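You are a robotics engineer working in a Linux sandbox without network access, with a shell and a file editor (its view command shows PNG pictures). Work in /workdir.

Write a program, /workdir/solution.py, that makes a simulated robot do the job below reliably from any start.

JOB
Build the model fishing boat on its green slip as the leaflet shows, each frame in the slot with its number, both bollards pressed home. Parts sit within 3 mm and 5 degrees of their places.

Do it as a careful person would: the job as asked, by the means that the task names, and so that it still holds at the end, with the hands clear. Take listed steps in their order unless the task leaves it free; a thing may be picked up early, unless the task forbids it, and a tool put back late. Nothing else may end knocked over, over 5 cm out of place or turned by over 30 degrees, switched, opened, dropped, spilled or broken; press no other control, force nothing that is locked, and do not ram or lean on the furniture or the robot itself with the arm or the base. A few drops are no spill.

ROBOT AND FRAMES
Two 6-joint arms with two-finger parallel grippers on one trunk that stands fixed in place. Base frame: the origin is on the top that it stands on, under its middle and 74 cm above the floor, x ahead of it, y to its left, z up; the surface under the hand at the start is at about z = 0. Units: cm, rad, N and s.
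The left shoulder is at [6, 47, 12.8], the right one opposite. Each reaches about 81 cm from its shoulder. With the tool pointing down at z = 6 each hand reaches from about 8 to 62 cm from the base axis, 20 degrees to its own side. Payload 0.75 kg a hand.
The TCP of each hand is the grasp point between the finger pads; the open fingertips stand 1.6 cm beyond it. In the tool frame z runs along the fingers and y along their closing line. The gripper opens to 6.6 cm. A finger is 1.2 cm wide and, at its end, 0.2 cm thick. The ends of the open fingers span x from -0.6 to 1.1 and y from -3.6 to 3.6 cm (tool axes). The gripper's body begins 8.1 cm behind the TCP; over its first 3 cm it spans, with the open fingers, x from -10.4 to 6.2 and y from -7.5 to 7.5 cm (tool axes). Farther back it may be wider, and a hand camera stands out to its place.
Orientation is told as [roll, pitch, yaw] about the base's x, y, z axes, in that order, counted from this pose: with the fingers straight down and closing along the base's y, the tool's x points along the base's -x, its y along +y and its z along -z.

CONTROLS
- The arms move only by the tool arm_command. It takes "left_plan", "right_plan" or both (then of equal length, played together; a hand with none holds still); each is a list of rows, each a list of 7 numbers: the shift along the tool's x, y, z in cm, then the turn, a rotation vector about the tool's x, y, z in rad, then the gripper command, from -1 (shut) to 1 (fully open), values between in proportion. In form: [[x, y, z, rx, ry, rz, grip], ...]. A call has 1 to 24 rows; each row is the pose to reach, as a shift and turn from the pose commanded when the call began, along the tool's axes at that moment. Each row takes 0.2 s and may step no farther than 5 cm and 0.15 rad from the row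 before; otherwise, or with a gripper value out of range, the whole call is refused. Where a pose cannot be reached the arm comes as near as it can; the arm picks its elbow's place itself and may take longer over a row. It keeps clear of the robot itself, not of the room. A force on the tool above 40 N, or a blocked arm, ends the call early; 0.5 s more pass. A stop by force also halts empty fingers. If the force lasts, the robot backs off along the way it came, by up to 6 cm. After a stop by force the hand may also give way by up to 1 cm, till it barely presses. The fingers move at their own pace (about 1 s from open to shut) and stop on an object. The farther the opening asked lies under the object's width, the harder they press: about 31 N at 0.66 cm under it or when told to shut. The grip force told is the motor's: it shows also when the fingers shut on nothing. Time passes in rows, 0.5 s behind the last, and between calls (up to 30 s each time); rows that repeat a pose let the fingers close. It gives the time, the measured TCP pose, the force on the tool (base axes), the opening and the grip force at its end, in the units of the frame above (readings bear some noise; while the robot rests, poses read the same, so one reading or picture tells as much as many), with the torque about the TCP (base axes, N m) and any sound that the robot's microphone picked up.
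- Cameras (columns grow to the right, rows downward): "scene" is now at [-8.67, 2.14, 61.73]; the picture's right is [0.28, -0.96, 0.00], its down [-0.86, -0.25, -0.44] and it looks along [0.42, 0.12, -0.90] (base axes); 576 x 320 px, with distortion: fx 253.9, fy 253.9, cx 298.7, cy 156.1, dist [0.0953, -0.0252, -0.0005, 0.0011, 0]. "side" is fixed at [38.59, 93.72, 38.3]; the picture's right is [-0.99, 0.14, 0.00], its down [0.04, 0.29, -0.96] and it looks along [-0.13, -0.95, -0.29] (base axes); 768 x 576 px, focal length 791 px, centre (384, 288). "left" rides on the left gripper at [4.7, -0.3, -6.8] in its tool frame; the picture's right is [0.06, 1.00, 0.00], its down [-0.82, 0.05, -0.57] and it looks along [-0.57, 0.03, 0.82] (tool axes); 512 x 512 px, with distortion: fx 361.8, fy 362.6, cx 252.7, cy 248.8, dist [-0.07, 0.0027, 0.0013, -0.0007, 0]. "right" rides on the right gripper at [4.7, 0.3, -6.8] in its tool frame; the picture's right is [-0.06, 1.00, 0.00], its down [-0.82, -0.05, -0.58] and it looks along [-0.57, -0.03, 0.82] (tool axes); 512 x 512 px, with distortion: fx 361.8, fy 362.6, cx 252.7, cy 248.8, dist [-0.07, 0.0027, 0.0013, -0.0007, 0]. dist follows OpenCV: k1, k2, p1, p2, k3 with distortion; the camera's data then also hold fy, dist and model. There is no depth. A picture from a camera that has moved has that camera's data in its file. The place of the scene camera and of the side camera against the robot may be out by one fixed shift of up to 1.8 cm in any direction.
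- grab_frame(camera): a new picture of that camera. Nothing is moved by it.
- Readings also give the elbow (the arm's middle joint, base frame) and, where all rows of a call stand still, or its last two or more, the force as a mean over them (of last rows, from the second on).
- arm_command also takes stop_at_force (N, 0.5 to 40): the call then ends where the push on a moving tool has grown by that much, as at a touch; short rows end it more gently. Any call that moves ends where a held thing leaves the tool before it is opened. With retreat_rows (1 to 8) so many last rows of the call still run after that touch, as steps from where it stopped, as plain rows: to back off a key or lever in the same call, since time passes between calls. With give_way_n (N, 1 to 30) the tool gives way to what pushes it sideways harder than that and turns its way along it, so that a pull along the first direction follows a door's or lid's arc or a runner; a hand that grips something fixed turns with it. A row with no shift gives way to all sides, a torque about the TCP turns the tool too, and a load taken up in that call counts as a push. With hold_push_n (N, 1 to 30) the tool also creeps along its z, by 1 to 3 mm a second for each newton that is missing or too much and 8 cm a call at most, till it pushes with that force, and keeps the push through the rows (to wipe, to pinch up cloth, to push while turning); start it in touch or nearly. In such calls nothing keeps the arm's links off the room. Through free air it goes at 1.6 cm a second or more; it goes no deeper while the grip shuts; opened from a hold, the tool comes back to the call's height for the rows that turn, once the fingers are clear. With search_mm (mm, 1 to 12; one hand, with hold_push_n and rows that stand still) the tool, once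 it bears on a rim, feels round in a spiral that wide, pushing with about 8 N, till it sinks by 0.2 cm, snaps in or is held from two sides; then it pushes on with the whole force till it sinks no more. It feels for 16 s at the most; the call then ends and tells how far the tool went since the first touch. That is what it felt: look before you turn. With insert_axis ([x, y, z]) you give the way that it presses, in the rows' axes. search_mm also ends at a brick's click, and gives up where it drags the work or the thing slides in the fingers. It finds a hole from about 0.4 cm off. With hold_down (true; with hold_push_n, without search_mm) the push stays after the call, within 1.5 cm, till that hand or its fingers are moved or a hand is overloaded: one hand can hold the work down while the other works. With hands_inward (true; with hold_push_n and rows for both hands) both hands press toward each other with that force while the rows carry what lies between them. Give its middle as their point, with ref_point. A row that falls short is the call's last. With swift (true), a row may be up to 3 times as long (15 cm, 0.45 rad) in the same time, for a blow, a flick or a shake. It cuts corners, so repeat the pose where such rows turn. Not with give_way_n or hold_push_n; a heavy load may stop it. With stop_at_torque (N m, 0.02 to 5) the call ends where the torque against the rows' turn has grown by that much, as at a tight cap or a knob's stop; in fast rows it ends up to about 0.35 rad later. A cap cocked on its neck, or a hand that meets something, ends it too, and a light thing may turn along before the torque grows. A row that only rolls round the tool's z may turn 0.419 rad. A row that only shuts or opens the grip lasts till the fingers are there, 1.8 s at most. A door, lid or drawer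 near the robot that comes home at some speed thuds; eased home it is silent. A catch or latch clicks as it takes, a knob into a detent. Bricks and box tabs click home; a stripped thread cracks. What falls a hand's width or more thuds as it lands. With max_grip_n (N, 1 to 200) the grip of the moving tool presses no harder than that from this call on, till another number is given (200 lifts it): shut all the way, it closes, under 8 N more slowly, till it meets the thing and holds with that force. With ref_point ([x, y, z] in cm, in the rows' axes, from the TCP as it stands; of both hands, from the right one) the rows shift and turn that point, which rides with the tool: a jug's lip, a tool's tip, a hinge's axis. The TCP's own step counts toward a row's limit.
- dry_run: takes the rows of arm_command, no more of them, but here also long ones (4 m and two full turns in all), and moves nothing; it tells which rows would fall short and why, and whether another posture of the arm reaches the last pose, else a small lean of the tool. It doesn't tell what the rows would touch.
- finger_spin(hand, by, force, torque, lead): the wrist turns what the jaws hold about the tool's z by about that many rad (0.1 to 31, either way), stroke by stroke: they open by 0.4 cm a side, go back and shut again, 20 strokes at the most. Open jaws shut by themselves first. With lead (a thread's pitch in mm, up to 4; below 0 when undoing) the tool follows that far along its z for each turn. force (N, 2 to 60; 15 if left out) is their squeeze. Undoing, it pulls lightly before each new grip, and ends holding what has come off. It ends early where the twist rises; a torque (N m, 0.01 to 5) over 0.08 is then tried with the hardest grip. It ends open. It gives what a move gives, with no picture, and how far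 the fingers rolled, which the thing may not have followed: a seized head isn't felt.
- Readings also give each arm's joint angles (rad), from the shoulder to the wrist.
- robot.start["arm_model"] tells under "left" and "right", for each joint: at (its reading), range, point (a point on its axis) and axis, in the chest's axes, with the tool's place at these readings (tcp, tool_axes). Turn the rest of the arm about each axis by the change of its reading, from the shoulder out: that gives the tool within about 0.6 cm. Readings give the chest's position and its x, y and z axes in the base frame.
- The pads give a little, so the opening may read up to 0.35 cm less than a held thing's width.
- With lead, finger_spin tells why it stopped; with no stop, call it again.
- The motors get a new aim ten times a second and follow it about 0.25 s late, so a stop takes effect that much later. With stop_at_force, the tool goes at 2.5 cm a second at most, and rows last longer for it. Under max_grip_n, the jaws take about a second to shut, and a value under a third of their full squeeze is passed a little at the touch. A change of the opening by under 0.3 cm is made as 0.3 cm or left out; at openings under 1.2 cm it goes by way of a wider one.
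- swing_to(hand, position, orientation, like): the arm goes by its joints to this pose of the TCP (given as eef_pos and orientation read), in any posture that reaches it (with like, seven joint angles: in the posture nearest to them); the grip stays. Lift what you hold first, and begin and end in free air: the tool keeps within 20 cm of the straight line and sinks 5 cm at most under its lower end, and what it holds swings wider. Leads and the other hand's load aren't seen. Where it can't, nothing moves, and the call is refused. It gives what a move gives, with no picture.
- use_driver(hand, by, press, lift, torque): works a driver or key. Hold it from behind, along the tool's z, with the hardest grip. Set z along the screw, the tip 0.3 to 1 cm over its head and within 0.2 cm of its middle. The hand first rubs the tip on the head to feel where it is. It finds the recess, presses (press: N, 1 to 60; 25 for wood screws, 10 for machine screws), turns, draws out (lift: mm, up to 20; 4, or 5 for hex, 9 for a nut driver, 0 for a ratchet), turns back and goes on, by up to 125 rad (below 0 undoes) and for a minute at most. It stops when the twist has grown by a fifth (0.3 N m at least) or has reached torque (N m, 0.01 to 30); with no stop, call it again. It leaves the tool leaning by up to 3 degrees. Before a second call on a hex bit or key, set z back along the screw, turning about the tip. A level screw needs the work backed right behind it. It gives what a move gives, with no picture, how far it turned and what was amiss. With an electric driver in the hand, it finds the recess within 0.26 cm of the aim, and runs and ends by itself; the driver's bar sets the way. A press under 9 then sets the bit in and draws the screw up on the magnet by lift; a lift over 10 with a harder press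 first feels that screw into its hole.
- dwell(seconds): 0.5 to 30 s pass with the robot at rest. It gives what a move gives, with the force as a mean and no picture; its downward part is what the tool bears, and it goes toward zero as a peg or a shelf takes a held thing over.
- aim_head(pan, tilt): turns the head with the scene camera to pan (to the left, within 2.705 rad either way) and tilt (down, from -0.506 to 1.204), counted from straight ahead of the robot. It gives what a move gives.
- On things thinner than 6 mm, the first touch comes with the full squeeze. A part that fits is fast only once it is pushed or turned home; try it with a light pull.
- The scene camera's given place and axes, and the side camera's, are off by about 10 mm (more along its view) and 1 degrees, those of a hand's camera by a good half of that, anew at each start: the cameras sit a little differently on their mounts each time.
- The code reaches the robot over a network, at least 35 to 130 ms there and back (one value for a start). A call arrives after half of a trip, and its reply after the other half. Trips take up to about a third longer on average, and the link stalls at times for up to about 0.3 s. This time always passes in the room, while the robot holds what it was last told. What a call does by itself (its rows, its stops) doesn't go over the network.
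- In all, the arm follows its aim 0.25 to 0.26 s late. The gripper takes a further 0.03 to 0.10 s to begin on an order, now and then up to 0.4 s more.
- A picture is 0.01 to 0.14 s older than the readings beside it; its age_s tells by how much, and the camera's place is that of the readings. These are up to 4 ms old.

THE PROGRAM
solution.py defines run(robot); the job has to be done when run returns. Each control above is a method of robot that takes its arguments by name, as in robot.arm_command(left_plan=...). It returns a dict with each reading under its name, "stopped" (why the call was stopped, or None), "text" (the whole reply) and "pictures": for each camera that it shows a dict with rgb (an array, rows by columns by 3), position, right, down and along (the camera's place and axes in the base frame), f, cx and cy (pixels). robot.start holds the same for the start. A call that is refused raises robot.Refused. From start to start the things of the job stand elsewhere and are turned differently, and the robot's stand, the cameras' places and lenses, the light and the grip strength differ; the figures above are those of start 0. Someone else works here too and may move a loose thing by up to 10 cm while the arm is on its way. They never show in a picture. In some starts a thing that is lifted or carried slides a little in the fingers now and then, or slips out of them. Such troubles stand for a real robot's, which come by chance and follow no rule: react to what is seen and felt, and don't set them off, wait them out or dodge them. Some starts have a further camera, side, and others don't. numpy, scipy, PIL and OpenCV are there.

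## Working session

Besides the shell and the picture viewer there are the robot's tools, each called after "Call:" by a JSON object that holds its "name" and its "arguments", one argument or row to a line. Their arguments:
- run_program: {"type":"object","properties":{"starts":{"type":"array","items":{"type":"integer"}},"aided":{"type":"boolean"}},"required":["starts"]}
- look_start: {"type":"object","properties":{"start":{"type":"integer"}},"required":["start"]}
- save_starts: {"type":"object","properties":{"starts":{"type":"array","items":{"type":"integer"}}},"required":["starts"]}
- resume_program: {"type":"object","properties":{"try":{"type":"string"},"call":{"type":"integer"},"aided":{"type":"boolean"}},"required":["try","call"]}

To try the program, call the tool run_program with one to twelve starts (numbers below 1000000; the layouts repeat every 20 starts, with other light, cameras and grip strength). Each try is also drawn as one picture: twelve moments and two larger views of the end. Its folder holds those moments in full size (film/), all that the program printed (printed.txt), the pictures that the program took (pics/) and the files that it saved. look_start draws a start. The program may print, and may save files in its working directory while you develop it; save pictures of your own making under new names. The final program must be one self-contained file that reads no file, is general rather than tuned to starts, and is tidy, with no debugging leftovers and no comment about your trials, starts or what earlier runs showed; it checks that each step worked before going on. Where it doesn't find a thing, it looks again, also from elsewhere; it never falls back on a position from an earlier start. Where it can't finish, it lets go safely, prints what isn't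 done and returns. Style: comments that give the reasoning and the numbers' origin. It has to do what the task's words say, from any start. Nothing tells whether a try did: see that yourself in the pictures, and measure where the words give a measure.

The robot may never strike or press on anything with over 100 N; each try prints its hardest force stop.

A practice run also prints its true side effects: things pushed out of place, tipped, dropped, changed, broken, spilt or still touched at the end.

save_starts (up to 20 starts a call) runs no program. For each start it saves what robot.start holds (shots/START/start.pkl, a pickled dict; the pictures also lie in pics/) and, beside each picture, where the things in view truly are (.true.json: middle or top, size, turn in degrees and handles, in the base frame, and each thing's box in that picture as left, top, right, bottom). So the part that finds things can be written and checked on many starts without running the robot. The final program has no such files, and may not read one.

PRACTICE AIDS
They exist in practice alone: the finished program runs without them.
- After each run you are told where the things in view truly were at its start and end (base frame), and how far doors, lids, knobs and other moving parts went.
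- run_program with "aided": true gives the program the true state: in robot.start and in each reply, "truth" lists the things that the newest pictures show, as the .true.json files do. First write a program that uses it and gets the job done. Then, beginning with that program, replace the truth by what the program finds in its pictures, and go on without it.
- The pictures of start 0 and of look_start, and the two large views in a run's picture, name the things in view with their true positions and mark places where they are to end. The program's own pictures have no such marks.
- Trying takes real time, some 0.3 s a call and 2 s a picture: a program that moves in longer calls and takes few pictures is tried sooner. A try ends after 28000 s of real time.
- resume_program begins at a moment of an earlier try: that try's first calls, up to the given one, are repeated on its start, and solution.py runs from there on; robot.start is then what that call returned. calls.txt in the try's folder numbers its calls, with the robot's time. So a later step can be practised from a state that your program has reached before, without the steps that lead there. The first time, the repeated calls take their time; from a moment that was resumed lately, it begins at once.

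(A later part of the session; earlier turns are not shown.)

```bash
cd /workdir && ls && wc -l src/*.py && cat full.py && cat src/dev.py && df -h . && ls runs
```

```text
__pycache__
base0.py
batch.py
crop.py
dfit.py
dims.json
dshow.py
dv.py
e1.py
ed.py
f1.py
f2.py
ffit.py
fit.py
full.py
g1.py
g2.py
g3.py
hys.py
k1.py
kfit.py
lg.py
mock.py
mont.py
off.py
old
ortho.py
ov.py
pics
pr.py
runs
s1.py
s2.py
s3.py
sfm.py
sfm2.py
shape.py
shots
show.py
solution.py
src
src_033
st1.py
start0
t1.py
t10.py
t11.py
t2.py
t3.py
t4.py
t5.py
t6.py
t7.py
t8.py
t9.py
tq.py
tr.py
v
w1.py
w2.py
w3.py
w4.py
x1.py
x2.py
zoom.py
   167 src/arm.py
   350 src/belief.py
    78 src/dev.py
   197 src/find.py
   122 src/grasp.py
   572 src/job.py
   148 src/kin.py
   171 src/kit.py
   140 src/mesh.py
   136 src/room.py
   290 src/scout.py
   225 src/sight.py
  2596 total
import sys; sys.path.insert(0,'/workdir/src')
from dev import *
def run(robot):
  try:
    s=Dev(robot)
    try: s.build()
    except (Trouble,robot.Refused) as e: print('GIVE UP',e)
    s.stand_down(); print('NOT DONE',[n for n in JOINTS if n not in s.done])
  except Exception:
    import traceback; traceback.print_exc(file=sys.stdout)
  finally: print(' '*3200)
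import os
os.environ['OMP_NUM_THREADS']='1'; os.environ['OPENBLAS_NUM_THREADS']='1'
import sys,pickle,time
sys.path.insert(0,'/workdir/src'); sys.path.insert(0,'/workdir')
from job import *
from dv import overlay
import arm as _arm
def _setstate(b,st):
    b.__dict__.update(st); b.holder={k:v or 'board' for k,v in b.holder.items()}
    if 'fast' not in st and 'keel' in b.holder:
        b.fast=set(); b.fasten('slip','board',np.eye(4),.005,.0005); b.jog(.2)
Belief.__setstate__=_setstate
class Spy:
    """counts calls, so that a run can be resumed"""
    def __init__(s,robot): s._r=robot; s.n=0; s.start=robot.start; s.Refused=robot.Refused
    def __getattr__(s,k):
        f=getattr(s._r,k)
        def g(**kw):
            s.n+=1; return f(**kw)
        return g
class Dev(Builder):
    def __init__(s,robot):
        super().__init__(Spy(robot)); s.k=0; s.tag=''; os.makedirs('o',exist_ok=True)
    def shoot(s,hand):
        b=s.belief; reply=s.robot.grab_frame(camera=hand); before=b.copy(); data=reply['pictures'][hand]; s.lens[hand]=Picture(data)
        sup=b.see(s.lens[hand],hand)
        im=overlay(s.lens[hand],*b.seen); cv2.putText(im,f'{s.k} {hand} {s.tag}',(8,28),0,.9,(0,255,255),2); cv2.imwrite(f'o/{s.k:03d}.jpg',im)
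        if hasattr(before,'seen'): del before.seen
        pickle.dump((dict(data),hand,before),open(f'o/{s.k:03d}.pkl','wb'))
        A=pose([0,0,10]); d=difference(before.camera(hand)@A,b.camera(hand)@A)
        print(f'  [{s.k} {hand[0]} {s.tag}] jump %.1f'%(np.linalg.norm(d[:3])*10),' '.join('%s:%.2f/%d'%(n,x,c) for n,(x,c) in sup.items() if (x<.55 and c>15 and n not in b.fast) or b.holder.get(n) in HANDS or n=='boat'))
        s.k+=1; return sup
    def survey(s):
        super().survey(); print('BEGUN %.0f'%time.process_time(),s.belief.value['stand'][:2,3].round(1)); s.save('found')
    def persist(s,name):
        s.tag=name; ok=super().persist(name); print('DONE' if ok else 'FAILED',name,np.round(s.misfit(name),2) if name in s.belief.holder else '','cpu %.0f'%time.process_time(),flush=True); s.save(name.replace(' ','')); s.tag=''; return ok
    def recover(s,name):
        s.nrec=getattr(s,'nrec',0)+1; print('RECOVER',name); s.save('trouble%d'%s.nrec); return super().recover(name)
    def save(s,name):
        r=s.robot
        st={k:v for k,v in s.__dict__.items() if k not in('robot','arms')}
        pickle.dump((st,{h:{k:v for k,v in a.__dict__.items() if k not in('robot','belief')} for h,a in s.arms.items()},r.n),open(f'ck_{name}.pkl','wb')); print('CHECKPOINT',name,'call',r.n,flush=True)
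    @classmethod
    def restore(cls,robot,path):
        s=cls.__new__(cls); s.last={}; s.done=[]; s.whim=0; s.unseen=[]; st,arms,n=pickle.load(open(path,'rb')); s.__dict__.update(st); s.robot=Spy(robot); s.robot.n=n; s.arms={}
        for h in HANDS:
            a=Arm.__new__(Arm); a.pull=np.zeros(6); a.__dict__.update(arms[h]); a.robot=s.robot; a.belief=s.belief; s.arms[h]=a
        if 'unseen' not in st:
            for n in s.done: s.fasten(n)
        os.makedirs('o',exist_ok=True); return s
def show(s,name,views):
    """holds a part up to the other camera; views are (point, direction of sight, distance) in the part's frame"""
    b=s.belief; h=b.holder[name]; e=other(h); s.arms[e].jaws(WIDEST); tag=s.tag; s.tag='show '+name
    for P,v,d in views:
        for up in (EZ,-EZ,EX,EY,-EX,-EY):
            if abs(unit(v)@up)>.9: continue
            C=pose(np.array(P)-unit(v)*d,axes(v,up)); G=C@inv(b.value[e+' mount'])
            if not np.isfinite(crowding(inv(b.value[name]),b.width[h],np.array([G]),[5.4])[0]): continue
            try:
                if not s.offer(h,name,G): continue
                s.travel(e,b.solve(e,b.pose(name)@G)); s.look(e); print('SHOWN',name,s.k-1); break
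            except Trouble as x: print('show',x)
    s.tag=tag
VIEWS=dict(frame=[((0,0,2.4),EY,14),((0,0,1.5),(0,-1,.8),13)],stringer=[((0,8,0),(1,0,.1),12),((0,-8,0),(.5,.5,1),12)],deck=[((0,-9,0),(.2,0,1),20),((0,12,0),(1,0,.3),14)],
 wheelhouse=[((0,0,0),(.3,.2,1),13),((0,0,1),(0,1,.05),14)],hatch=[((0,0,0),(.5,.3,1),12),((0,0,.5),(0,1,0),13),((0,0,.5),(1,0,0),13)],roof=[((0,0,0),(.5,.3,1),13),((0,0,.5),(0,1,0),14)],
 funnel=[((0,0,0),(.3,.2,1),11),((0,0,1),(1,0,0),11)],bollard=[((0,0,.6),(1,0,0),10.5),((0,0,.6),(0,1,0),10.5)],mast=[((0,0,1),(1,0,0),11),((0,0,1),(0,1,0),11)])
_push=Arm.push
def push(a,point,force):
    _push(a,point,force)
    if a.reply[a.hand+'_contact_force'][2]>26:
        r=a.robot.grab_frame(camera=other(a.hand))['pictures'][other(a.hand)]; cv2.imwrite('o/press%d.jpg'%a.robot.n,r['rgb'][...,::-1])
        t=a.belief.copy(); t.loosen('keel',(.05,.1,.1),(.04,.02,.005),t.pose('keel')@pose((0,np.sign(point[1])*10.5,0))); sup=t.fit(Picture(r),other(a.hand))
        print('      pitch',fmt(difference(a.belief.pose('keel'),t.pose('keel'))),np.round(sup.get('boat',0),2),a.robot.n)
Arm.push=push
class Show(Dev):
    def best_seat(s,hand,name):
        if name not in s.__dict__.setdefault('shown',[]): s.shown.append(name); show(s,name,VIEWS[kind(name)])
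        return super().best_seat(hand,name)
Filesystem      Size  Used Avail Use% Mounted on
/dev/vda        252G   20G   62G  24% /
017_start0
017_start1
017_start11
017_start13
017_start18
017_start19
017_start2
017_start3
017_start4
017_start8
029_start100
029_start101
029_start102
029_start103
029_start118
029_start119
030_start101
031_start101
032_start100
032_start101
032_start102
032_start103
033_start100
033_start102
033_start103
033_start104
033_start105
033_start106
033_start107
033_start108
033_start109
033_start110
```

```bash
cd /workdir && cat src/job.py
```

```text
from contextlib import suppress
from scout import *

# ---- The job ----

# From a part's middle to the farthest place where it meets its seat.
REACH = dict(keel=(0, 8.8, 0), frame=(0.5, 0, 0), stringer=(0, 8.8, 0), deck=(0, 16, 0), wheelhouse=(2, 2.6, 0),
             hatch=(1.6, 1.8, 0), roof=(2, 2.6, 0), funnel=(0, 0, 0), bollard=(0, 0, 0), mast=(0, 0, 0))
ON_TOP = ('hatch', 'funnel', 'roof', 'bollard 1', 'bollard 2', 'tall mast', 'short mast')
SHUT = 0.15                      # fingers that read less than this hold nothing; the thinnest part is 0.5 cm
PASSING, LAYING = 3.0, 9.0       # the costs of passing a part to the other hand, and of laying it down to take it anew


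def ends(name):
    return np.outer((1, -1), REACH[kind(name)])


def fmt(d):
    return '%s mm %s deg' % ((np.array(d[:3]) * 10).round(1), np.degrees(d[3:]).round(1))


class Builder(Scout):
    """Takes the parts and fits them, one hand working and the other watching."""

    def __init__(self, robot):
        super().__init__(robot)
        self.last, self.done, self.whim = {}, [], 0

    def seat(self, name):
        """Where a part belongs, given where the part that carries it lies."""
        mate, place, _ = JOINTS[name]
        return self.belief.pose(mate) @ pose(place)

    def misfit(self, name):
        """How far a part is from its seat: the shift (cm) where it meets it, and its turn (degrees)."""
        offs = inv(self.seat(name)) @ self.belief.pose(name) @ turns(name)
        turn = np.linalg.norm(rotvec(offs), axis=1)
        off = offs[turn.argmin()]
        turn = np.arccos(min(off[2, 2], 1)) if is_round(name) else turn.min()
        return np.linalg.norm(apply(off, ends(name)) - ends(name), axis=1).max(), np.degrees(turn)

    def seated(self, name):
        """Whether a part is in its seat. The job allows 0.3 cm and 5 degrees; a bollard stands 0.13 cm proud at first."""
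        if self.belief.holder.get(name, 'left') in HANDS:
            return False
        shift, turn = self.misfit(name)
        return shift < 0.3 and turn < 8 if kind(name) == 'bollard' else shift < 0.2 and turn < 4

    def fasten(self, name):
        """From now on a seated part is taken to be at its very place, but for the play of its joint (0.2 mm)."""
        b = self.belief
        mate, place, _ = JOINTS[name]
        now = inv(b.pose(mate)) @ b.pose(name)
        T = pose(place) @ min(turns(name), key=lambda turn: np.linalg.norm(rotvec(inv(turn) @ now)))
        if kind(name) == 'stringer':
            T[1, 3] = now[1, 3]
        b.fasten(name, mate, T, 0.015 if name in ('keel', 'deck', 'wheelhouse') else 0.003, 0.0007)
        b.jog(0.1 if name == 'keel' else 0.02)

    # Choosing hands and grasps

    def rise(self, name):
        """How far a part must go straight up to be clear of its seat."""
        return EZ * (JOINTS[name][2][0] + 1.6)

    def lift(self, name):
        """How far a part must go straight up to be clear of what it lies in; a rack is at most 1.8 cm deep."""
        return EZ * max(3.5, self.rise(name)[2] * (self.misfit(name)[0] < 4))

    def costs(self, hand, name, places, G, widths, rise):
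        """For each of these places of a part and each of these grasps, the cost of taking or leaving it so.

        After a mishap, chance is added, so that the next try differs."""
        tools = (np.array(places)[:, None] @ G).reshape(-1, 4, 4)
        cost = ease(self.belief, self.room(hand, [name], []), tools, np.tile(widths, len(places)), rise)
        return cost.reshape(len(places), len(G)) + self.belief.rng.uniform(0, self.whim, len(G))

    def seat_costs(self, hand, name, G, widths):
        """The cost of putting a part in its seat with each grasp, for each way round."""
        return self.costs(hand, name, self.seat(name) @ turns(name), G, widths, self.rise(name))

    def put_costs(self, name):
        """For each hand, the cost of putting a part in its seat with each of its grasps."""
        G, widths, _ = grasps(name)
        # For a round part, the grasps that differ only by a turn about its axis cost the same.
        kinds, back = np.unique(twins(name) if is_round(name) else np.arange(len(G)), return_inverse=True)
        return {hand: self.seat_costs(hand, name, G[kinds], widths[kinds]).min(0)[back] for hand in HANDS}

    def passing(self, name, put, giver, width):
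        """The cost of each grasp for a hand that takes a part from the other's grasp and puts it in its seat."""
        G, widths, extra = grasps(name)
        cost, k = put + extra, np.isfinite(put)
        cost[k] += PASSING + crowding(giver, width, G[k], widths[k])
        return cost

    def plan(self, name):
        """The hand and grasp with which a part is best taken from where it lies."""
        G, widths, extra = grasps(name)
        put = self.put_costs(name)
        # A part that is hemmed in is taken with the fingers barely open.
        for narrower in (0, 0.7):
            take = {hand: self.costs(hand, name, [self.belief.pose(name)], G, widths - narrower, self.lift(name))[0] + extra
                    for hand in HANDS}
            if np.isfinite(list(take.values())).any():
                break
        laying = LAYING * (2 - layable(name, np.isfinite(np.minimum(*put.values()))))
        totals = {hand: take[hand] + np.minimum(put[hand], laying) for hand in HANDS}
        if min(total.min() for total in totals.values()) > 6:
            for hand in HANDS:
                for k in np.argsort(take[hand])[:min(np.isfinite(take[hand]).sum(), 30)]:
                    onward = self.passing(name, put[other(hand)], G[k], widths[k]).min()
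                    totals[hand][k] = min(totals[hand][k], take[hand][k] + onward)
        hand = min(totals, key=lambda hand: totals[hand].min())
        k = totals[hand].argmin()
        if not np.isfinite(totals[hand][k]):
            raise Trouble('neither hand can get at it')
        debug('plan', name, hand, totals[hand][k].round(2), 'put', put[hand][k].round(2), apply(G[k], TIP).round(1), G[k][:3, 2].round(2), G[k][:3, 0].round(2))
        return hand, G[k], widths[k]

    # Taking

    def expect(self, hand, name):
        support = self.look(hand)
        if belied(support, name):
            raise Trouble('it is not where it was')
        share, count = support.get('boat', (1, 0))
        if share < 0.25 and count > 150:
            raise Trouble('the boat is not where it was')

    def take(self, hand, name, G, width):
        b, arm = self.belief, self.arms[hand]
        giver = b.holder[name] if b.holder[name] in HANDS else None
        tools = np.array([b.pose(name) @ G @ pose((0, 0, z)) for z in (-3, -1.5, 0)])
        room, lift = self.room(hand, [name], None if giver else []), self.lift(name)
        # The fingers open as wide as they can without coming nearer to other things than to the part.
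        spares = np.array([2.6, 1.9, SPARE, 0.8, 0.5])
        gaps = np.array([min(room.clearance(b.solve(hand, tools), width + spare).min(), spare / 3, 0.4) for spare in spares])
        opening = min(width + spares[np.argmax(gaps > gaps.max() - 0.05)], WIDEST)
        if not giver:
            self.rest(other(hand))
        arm.jaws(opening)
        self.travel(hand, b.solve(hand, tools[0]))
        self.expect(hand, name)
        arm.slide(b.pose(name) @ G @ pose((0, 0, -1.2)))
        self.expect(hand, name)
        arm.slide(b.pose(name) @ G)
        debug('at grasp', fmt(difference(b.pose(name) @ G, b.tool(hand))))
        before = b.holder[name]
        b.hand_over(name, hand)
        arm.shut(25)
        debug('width', b.width[hand], arm.reply[hand + '_finger_force'])
        # The hatch is only 0.4 cm longer than wide, so it may turn out to lie a quarter turn from how it looked.
        if name == 'hatch' and 0.2 < abs(b.width[hand] + 0.1 - width) < 0.6:
            b.value[name] = b.value[name] @ QUARTER
            b.slip(name, 0.2)
        # The pads give, so the opening reads up to 0.35 cm less than the part's width.
        elif not max(width - 0.45, 0.2) < b.width[hand] < width + 0.25:
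            b.hand_over(name, before)
            arm.jaws(opening)
            raise Trouble('the fingers did not shut on it')
        # The fingers bring the part to their middle.
        b.loosen(name, (0.05, 0.15, 0.05), (0.03, 0.02, 0.03), b.tool(hand) @ pose(TIP))
        if giver:
            self.arms[giver].jaws(b.width[giver] + SPARE)
            self.arms[giver].slide(b.tool(giver) @ pose((0, 0, -4)), 1.0)
        else:
            arm.slide(pose(lift) @ b.tool(hand), 0.8)
        self.expect(hand, name)
        debug('in hand', fmt(difference(G, inv(b.value[name]))))

    def offer(self, hand, name, G):
        """Holds a part where the other hand can take it by the grasp G, if there is such a place."""
        b, rng = self.belief, self.belief.rng
        n = 6000
        places = np.tile(np.eye(4), (n, 1, 1))
        places[:, :3, :3] = Rot.random(n, random_state=rng).as_matrix()
        places[:, :3, 3] = rng.uniform((-3, -14, 18), (14, 14, 26), (n, 3))
        tools = {hand: places @ inv(b.value[name]), other(hand): places @ G}
        q = {h: b.solve(h, tools[h]) for h in HANDS}
        back = b.solve(other(hand), tools[other(hand)] @ BACK)
        cost = sum(0.3 / slack(x).clip(1e-3) + 0.15 * (x[:, 3] ** 2 + 0.3 * x[:, 5] ** 2) for x in (*q.values(), back))
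        for k in np.argsort(cost)[:20]:
            mine = self.room(hand, partner=[]).clearance(q[hand][k:k + 1], b.width[hand], self.load(hand), 3)
            theirs = self.room(other(hand), [name], [q[hand][k]]).clearance(np.array([q[other(hand)][k], back[k]]), 2.0)
            if cost[k] < 15 and mine.min() > 2.9 and theirs.min() > 0.5:
                self.rest(other(hand))
                self.travel(hand, q[hand][k])
                return True
        return False

    def pass_on(self, hand, name):
        """Passes a part to the other hand, if that can then put it in its seat."""
        b, taker = self.belief, other(hand)
        G, widths, _ = grasps(name)
        cost = self.passing(name, self.put_costs(name)[taker], inv(b.value[name]), b.width[hand])
        for k in np.argsort(cost)[:4]:
            if cost[k] < 12 and self.offer(hand, name, G[k]):
                debug('pass', name, cost[k].round(2))
                self.take(taker, name, G[k], widths[k])
                return True
        return False

    def lay_down(self, hand):
        """Lays a held part on free ground, if possible so that a hand can take it from there to its seat."""
        b, arm, rng, n = self.belief, self.arms[hand], self.belief.rng, 4000
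        name = b.held(hand)
        mesh, grip = MESHES[name], inv(b.value[name])
        # The last way to lay it is as it hangs from the fingers, though it may then fall over.
        ways = [rest @ turn for rest in resting(name) for turn in turns(name)] + [grounded(mesh, -grip[:3, 2])]
        ways = np.array([T for T in ways if (T @ grip)[2, 2] < -0.6])
        way = rng.integers(len(ways), size=n)
        places = np.tile(np.eye(4), (n, 1, 1))
        places[:, :3, :3] = Rot.from_rotvec(rng.uniform(-np.pi, np.pi, (n, 1)) * EZ).as_matrix()
        places[:, :2, 3] = rng.uniform((-14, -30), (20, 30), (n, 2))
        places[:, 2, 3] = floor(places[:, :2, 3])
        places = places @ ways[way]
        points = apply(places, cloud(mesh, max(COARSE, mesh.radius / 6)))
        room = self.room(hand, partner=[])
        free = (room.coarse.query(points + 2 * EZ, distance_upper_bound=2)[0].min(1) > 1.9) & (np.ptp(floor(points[..., :2]), axis=1) == 0)
        free &= room.coarse.query(places[:, :3, 3] + 4 * EZ, distance_upper_bound=4)[0] > 3.5
        places, way = places[free][:400], way[free][:400]
        cost = self.costs(hand, name, pose(0.15 * EZ) @ places, grip[None], np.array([b.width[hand]]), 3.5 * EZ)[:, 0]
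        cost += 5 * (way == len(ways) - 1)
        best = np.argsort(cost)[:min(np.isfinite(cost).sum(), 60)]
        if not len(best):
            raise Trouble('there is no place to lay it down')
        G, widths, extra = grasps(name)
        onward = np.full(len(best), LAYING)
        for taker, put in self.put_costs(name).items():
            k = np.isfinite(put)
            if k.any():
                onward = np.minimum(onward, (self.costs(taker, name, places[best], G[k], widths[k], 3.5 * EZ) + (put + extra)[k]).min(1))
        place = places[best[(cost[best] + onward).argmin()]]
        debug('lay', name, place[:3, 3].round(1), place[2, :3].round(2), (cost[best] + onward).min().round(2))
        self.rest(other(hand))
        self.travel(hand, b.solve(hand, pose(3.5 * EZ) @ place @ grip))
        for height in (1.2, 0.05):
            self.look(hand)
            arm.slide(pose(height * EZ) @ place @ inv(b.value[name]), 0.5)
        self.release(hand, name, 'board')

    # Putting

    def best_seat(self, hand, name):
        """The turn of its seat in which a held part is best put down, or None if this grasp cannot do it."""
        b = self.belief
        cost = self.seat_costs(hand, name, inv(b.value[name])[None], np.array([b.width[hand] - 0.3]))[:, 0]
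        return turns(name)[cost.argmin()] if np.isfinite(cost.min()) else None

    def sway(self, name, belief):
        """How uncertain (cm) the places where a part meets its seat are, mainly sideways."""
        return max(np.linalg.norm(belief.doubt(name, JOINTS[name][0], end) * (1, 1, 0.3, 1, 1, 0))
                   for end in apply(belief.pose(name), ends(name)))

    def make_way(self, eye, name, way):
        """The free hand leaves if it is near these joint angles of the other arm."""
        if self.room(eye, [name], way).clearance(self.belief.angles(eye)[None], WIDEST, None, 3)[0] < 2.9:
            self.rest(eye)

    def watch(self, eye, name, way):
        """The free hand looks at a part, clear of the other arm's way, till the part's place against its seat is sure."""
        b = self.belief
        self.arms[eye].jaws(WIDEST)
        # Seen from above, a pin that leans looks like one that has sunk.
        where = ((11, 24), (5, 32)) if kind(name) in ('bollard', 'mast') else ((13, 24), (8, 70))
        for _ in range(3):
            # A view that can tell the part's place all by itself is wanted, since the part may slip later on.
            later = b.copy()
            later.loosen(name, 0.05, 0.01)
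            point = apply(b.pose(name), (0, 0, -0.8 * (b.holder[name] in HANDS)))
            self.travel(eye, self.viewpoint(eye, point, lambda seen: self.sway(name, seen), later, *where, way))
            self.expect(eye, name)
            debug('  sway %.2f' % (10 * self.sway(name, b)))
            if self.sway(name, b) < 0.05:
                break

    def put(self, hand, name, turn):
        """Lowers a held part into its seat, rim by rim, under the eye of the other hand."""
        b, arm, eye = self.belief, self.arms[hand], other(hand)
        mate, _, rims = JOINTS[name]
        long, pin = max(REACH[kind(name)]) > 5, kind(name) in ('bollard', 'mast')
        near = 0.07 if long else 0.04 if pin else 0.05

        def place(height):
            return self.seat(name) @ turn @ pose((0, 0, height))

        def tool(height):
            return place(height) @ inv(b.value[name])

        def off(T):
            """How far the ends of the part are beside those of the pose T, and how high above them."""
            d = apply(inv(T) @ b.pose(name), ends(name)) - ends(name)
            debug('      off', (d * 10).round(1).tolist(), arm.reply[hand + '_contact_force'], 'grip', fmt(difference(inv(grip), inv(b.value[name]))))
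            return np.linalg.norm(d[:, :2], axis=1).max(), d[:, 2].max()

        def look(*cameras):
            for camera in cameras:
                self.expect(camera, name)

        def level():
            """How high the part is after a touch, which may have moved it in the fingers and the boat too."""
            b.loosen(name, 0.03, 0.01, b.tool(hand) @ pose(TIP))
            b.jog(0.03)
            look(*(hand, eye) if pin else (eye,))
            return off(place(0))[1]

        def sink(height):
            """Lowers the part to this height, or presses with about 1 N for each missing mm; tells where it has got."""
            depth = apply(inv(place(height)), b.pose(name)[:3, 3])[2]
            debug('      sink', round(depth, 2))
            if depth > (0.7 if long else 1.1):
                arm.slide(tool(height), 0.3, False)
            else:
                arm.lower(b.pose(name)[:3, 3], max(depth, 0.1))
            return level()

        def hover(rim, aside):
            """The pose from which the shoulder alone takes the part squarely over the rim."""
            goal = aside @ place(rim - 0.1)
            return arm.arc(goal[:3, 3], 0.45) @ goal

        def enter(rim, aside):
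            arm.slide(hover(rim, aside) @ inv(b.value[name]), 0.3)
            for _ in range(3):
                arm.align(apply(b.value[name], ends(name)), apply(hover(rim, aside), ends(name)), near)
                look(hand, eye)
                if off(hover(rim, aside))[0] < 1.5 * near:
                    break
            arm.take_up(b.pose(name)[:3, 3])
            height = sink(rim - 0.45)
            # The lead-ins are 0.2 cm deep. A part that has got into them is worth a little more force.
            if rim - 0.3 < height < rim - 0.1:
                height = sink(rim - 0.6)
            return height

        way = b.solve(hand, np.array([tool(rims[0] + 4.5), tool(rims[0] + 1.6), tool(0), tool(0) @ BACK]))
        way = way[int(slack(way[0]) < 0.1 or np.abs(way[0] - way[1]).max() > 0.5):]
        self.make_way(eye, name, way)
        self.travel(hand, way[0])
        self.expect(hand, name)
        grip = b.value[name]
        arm.slide(tool(rims[0] + 1.6))
        self.watch(eye, name, way[-3:])
        height = np.inf
        for rim in rims:
            # If it is held up where it should fit, it is tried 0.7 mm to each side.
            for aside in (np.zeros(3), np.zeros(3), EX, EY, -EX, -EY):
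                if height > rim - 0.3:
                    height = enter(rim, pose(0.07 * aside))
                # Feeling round takes 8 N, and the long deck turns in the fingers at half of that.
                if height > rim - 0.3 and name != 'deck':
                    arm.feel()
                    b.jog(0.1)
                    height = level()
                if height <= rim - 0.3:
                    break
                arm.slide(pose(1.4 * EZ) @ b.tool(hand), 0.3, False)
                look(hand, eye)
                if np.linalg.norm(rotvec(inv(grip) @ b.value[name])[:2 if is_round(name) else 3]) > 0.12:
                    raise Trouble('it has turned in the fingers')
            else:
                raise Trouble('it does not go in')
        for depth in (0.1,) if kind(name) == 'bollard' else (0.3, 0.7):
            height = sink(-depth)
            if height < 0.25:
                break
        # Lifting a part that is deep in its seat might lift the boat too. Once let go, it drops the rest of the way.
        if height > max(0.25, rims[-1] - 0.6):
            raise Trouble('it does not go down')
        self.release(hand, name, mate)
        self.look(eye)
        self.look(hand)
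        debug('seated', name, fmt(difference(self.seat(name) @ turn, b.pose(name))), b.doubt(name, mate).round(3))

    def release(self, hand, name, holder):
        b, arm = self.belief, self.arms[hand]
        # The arm first stops pushing, or it would spring forward as the fingers open.
        arm.slide(b.tool(hand), learn=False)
        b.hand_over(name, holder)
        arm.jaws(min(b.width[hand] + SPARE, WIDEST))
        b.loosen(name, 0.05, 0.015)
        arm.slide(b.tool(hand) @ BACK, 1.0)

    def press(self, name):
        """Presses a bollard home with the shut fingertips; the other hand guides them, and sees whether it has sunk."""
        b = self.belief
        head = MESHES[name].V[:, 2].max() * EZ
        G = np.array([pose(head - R @ TIP, R) for R in (axes(-EZ, rot(EZ * angle) @ EY) for angle in AROUND)])
        costs = np.array([self.costs(hand, name, [self.seat(name)], G, np.zeros(len(G)), 3 * EZ)[0] for hand in HANDS])
        if not np.isfinite(costs.min()):
            raise Trouble('neither hand can press it')
        which, k = np.unravel_index(costs.argmin(), costs.shape)
        hand, eye, arm = HANDS[which], HANDS[1 - which], self.arms[HANDS[which]]

        def tool(height):
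            return self.seat(name) @ pose(height * EZ) @ G[k]

        way = b.solve(hand, np.array([tool(3), tool(0)]))
        self.make_way(eye, name, way)
        arm.jaws(0)
        self.travel(hand, way[0])
        self.expect(hand, name)
        self.watch(eye, name, way)
        arm.slide(tool(0.6), 0.3)
        for _ in range(2):
            self.look(eye)
            arm.align(TIP[None], apply(self.seat(name), [head + 0.5 * EZ]), 0.07)
        top = apply(b.pose(name), head)
        arm.lower(top, apply(b.tool(hand), TIP)[2] - top[2])
        # A push fit takes up to 25 N, friction hides some more, and the arm stops at 40 N.
        for _ in range(10):
            arm.push(top, 4)
            force = arm.reply[hand + '_contact_force']
            debug('      press', force, 'tip', ((apply(b.tool(hand), TIP) - top) * 10).round(1))
            if np.linalg.norm(apply(b.tool(hand), TIP) - top) > 1.0:
                raise Trouble('the fingertips have slid off it')
            if force[2] > 29 or np.linalg.norm(force) > 33:
                break
        arm.slide(tool(3), 0.5, False)
        b.loosen(name, (0.01, 0.01, 0.08), 0.01)
        b.jog(0.1)
        for camera in (eye, hand, eye):
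            self.expect(camera, name)
        debug('      pressed', fmt(difference(self.seat(name), b.pose(name))))
        if apply(inv(self.seat(name)) @ b.pose(name), head / 2)[2] - head[2] / 2 > 0.08:
            raise Trouble('it does not go home')

    def fit(self, name):
        """Brings a part to its seat from wherever it is, in as many grasps as that takes."""
        b = self.belief
        for _ in range(8):
            if name not in b.holder:
                raise Trouble('it is nowhere to be seen')
            if self.seated(name):
                if kind(name) == 'bollard':
                    self.press(name)
                return self.fasten(name)
            hand = b.holder[name] if b.holder[name] in HANDS else None
            turn = hand and self.best_seat(hand, name)
            if turn is not None:
                self.put(hand, name, turn)
            elif not hand:
                taker, G, width = self.plan(name)
                self.take(taker, name, G, width)
            elif not self.pass_on(hand, name):
                self.lay_down(hand)
                self.check(name)
        raise Trouble('no grasp leads to its place')

    # When things go wrong

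    def back_off(self, hand):
        """Takes a hand out of a tight place: an empty one the way that it came in, a loaded one straight up."""
        b, arm = self.belief, self.arms[hand]
        name = b.held(hand)
        if not name and arm.grip == -1 and b.width[hand] > SHUT:
            arm.jaws(min(b.width[hand] + SPARE, WIDEST))
        if self.room(hand).clearance(b.angles(hand)[None], b.width[hand], self.load(hand), 1.5)[0] < 1.4:
            for T in [pose(self.lift(name)) @ b.tool(hand)] if name else [b.tool(hand) @ BACK, pose(3 * EZ) @ b.tool(hand)]:
                with suppress(Trouble):
                    return arm.slide(T, 0.6, False)

    def withdraw(self):
        """Brings both arms to rest, the empty ones first, and makes sure of what they were last told."""
        b = self.belief
        hands = sorted(HANDS, key=lambda hand: bool(b.held(hand)))
        for hand in hands:
            self.back_off(hand)
        for hand in hands + hands:
            with suppress(Trouble):
                self.rest(hand)
        for hand in hands:
            self.rest(hand)
            self.arms[hand].swing(REST)

    def check_grip(self, hand, name):
        """Finds out how a part lies in the fingers. If the hand's camera cannot tell, the part is laid down."""
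        b = self.belief
        for scale in (0.3, 1.0, 2.0):
            before = b.copy()
            b.slip(name, scale)
            support = self.look(hand)
            pinch = np.linalg.norm(apply(b.value[name], cloud(MESHES[name], FINE)) - TIP, axis=1).min()
            if not belied(support, name) and pinch < b.width[hand] / 2 + 0.5:
                return
            b.become(before)
        self.lay_down(hand)
        self.check(name)

    def recover(self, name):
        """After a step has failed: gets the arms into free air and finds out where the part is."""
        b = self.belief
        self.arms['left'].note(self.robot.dwell(seconds=1.5))
        if name in b.holder:
            self.last[name] = b.middle(name)
            if b.holder[name] in HANDS and b.width[b.holder[name]] < SHUT:
                print(f'The {name} has left the fingers.')
                b.forget(name)
        self.withdraw()
        self.check_boat()
        hand = b.holder.get(name)
        if hand in HANDS:
            self.check_grip(hand, name)
        elif hand:
            self.check(name)
        else:
            self.seek([name], self.last.get(name, BEYOND_BOW), 10)

    def persist(self, name):
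        """Fits a part, and tries again after each mishap; tells whether it is in its place."""
        for attempt in range(9):
            self.whim = 0.5 * attempt
            try:
                if attempt:
                    self.recover(name)
                self.fit(name)
                return True
            except (Trouble, self.robot.Refused) as trouble:
                print(f'{name}: {trouble}')
        return False

    def insist(self, step):
        """Carries out a step of looking about, starting over from rest if an arm is stopped on its way."""
        for _ in range(4):
            try:
                return step()
            except (Trouble, self.robot.Refused) as trouble:
                print(f'Looking about: {trouble}')
                with suppress(Trouble, self.robot.Refused):
                    self.withdraw()
        raise Trouble('the hands cannot look about')

    def review(self):
        """Looks the finished boat over, in case a later move has disturbed one of the parts on its deck."""
        b, doubtful = self.belief, set()
        placed = [name for name in ON_TOP if name in self.done]
        b.fast -= set(placed)
        for name in placed:
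            b.loosen(name, 0.05, 0.015)
        for name in ('bollard 1', 'hatch', 'roof', 'bollard 2'):
            b.jog(0.05)
            support = self.inspect(name if name in placed else 'deck', distances=(20, 30), dips=(20, 60))
            doubtful |= {part for part in placed if belied(support, part)}
        for name in doubtful:
            self.check(name)
        debug('review', doubtful, {name: np.round(self.misfit(name), 2).tolist() for name in placed if name in b.holder})
        self.done = [name for name in self.done if name not in placed or self.seated(name)]

    def build(self):
        for step in (self.find_board, self.calibrate, self.survey):
            self.insist(step)
        for _ in range(3):
            for name in JOINTS:
                if name not in self.done and self.persist(name):
                    self.done.append(name)
                # Nothing can be built on a part that is missing.
                if name not in self.done and name not in ON_TOP:
                    return
            self.insist(self.review)
            if len(self.done) == len(JOINTS):
                return

    def stand_down(self):
        """Lays down whatever is still held, and takes both hands clear."""
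        for hand in HANDS:
            with suppress(Trouble, self.robot.Refused):
                if self.belief.held(hand):
                    self.withdraw()
                    self.lay_down(hand)
        for _ in range(2):
            with suppress(Trouble, self.robot.Refused):
                return self.withdraw()
```

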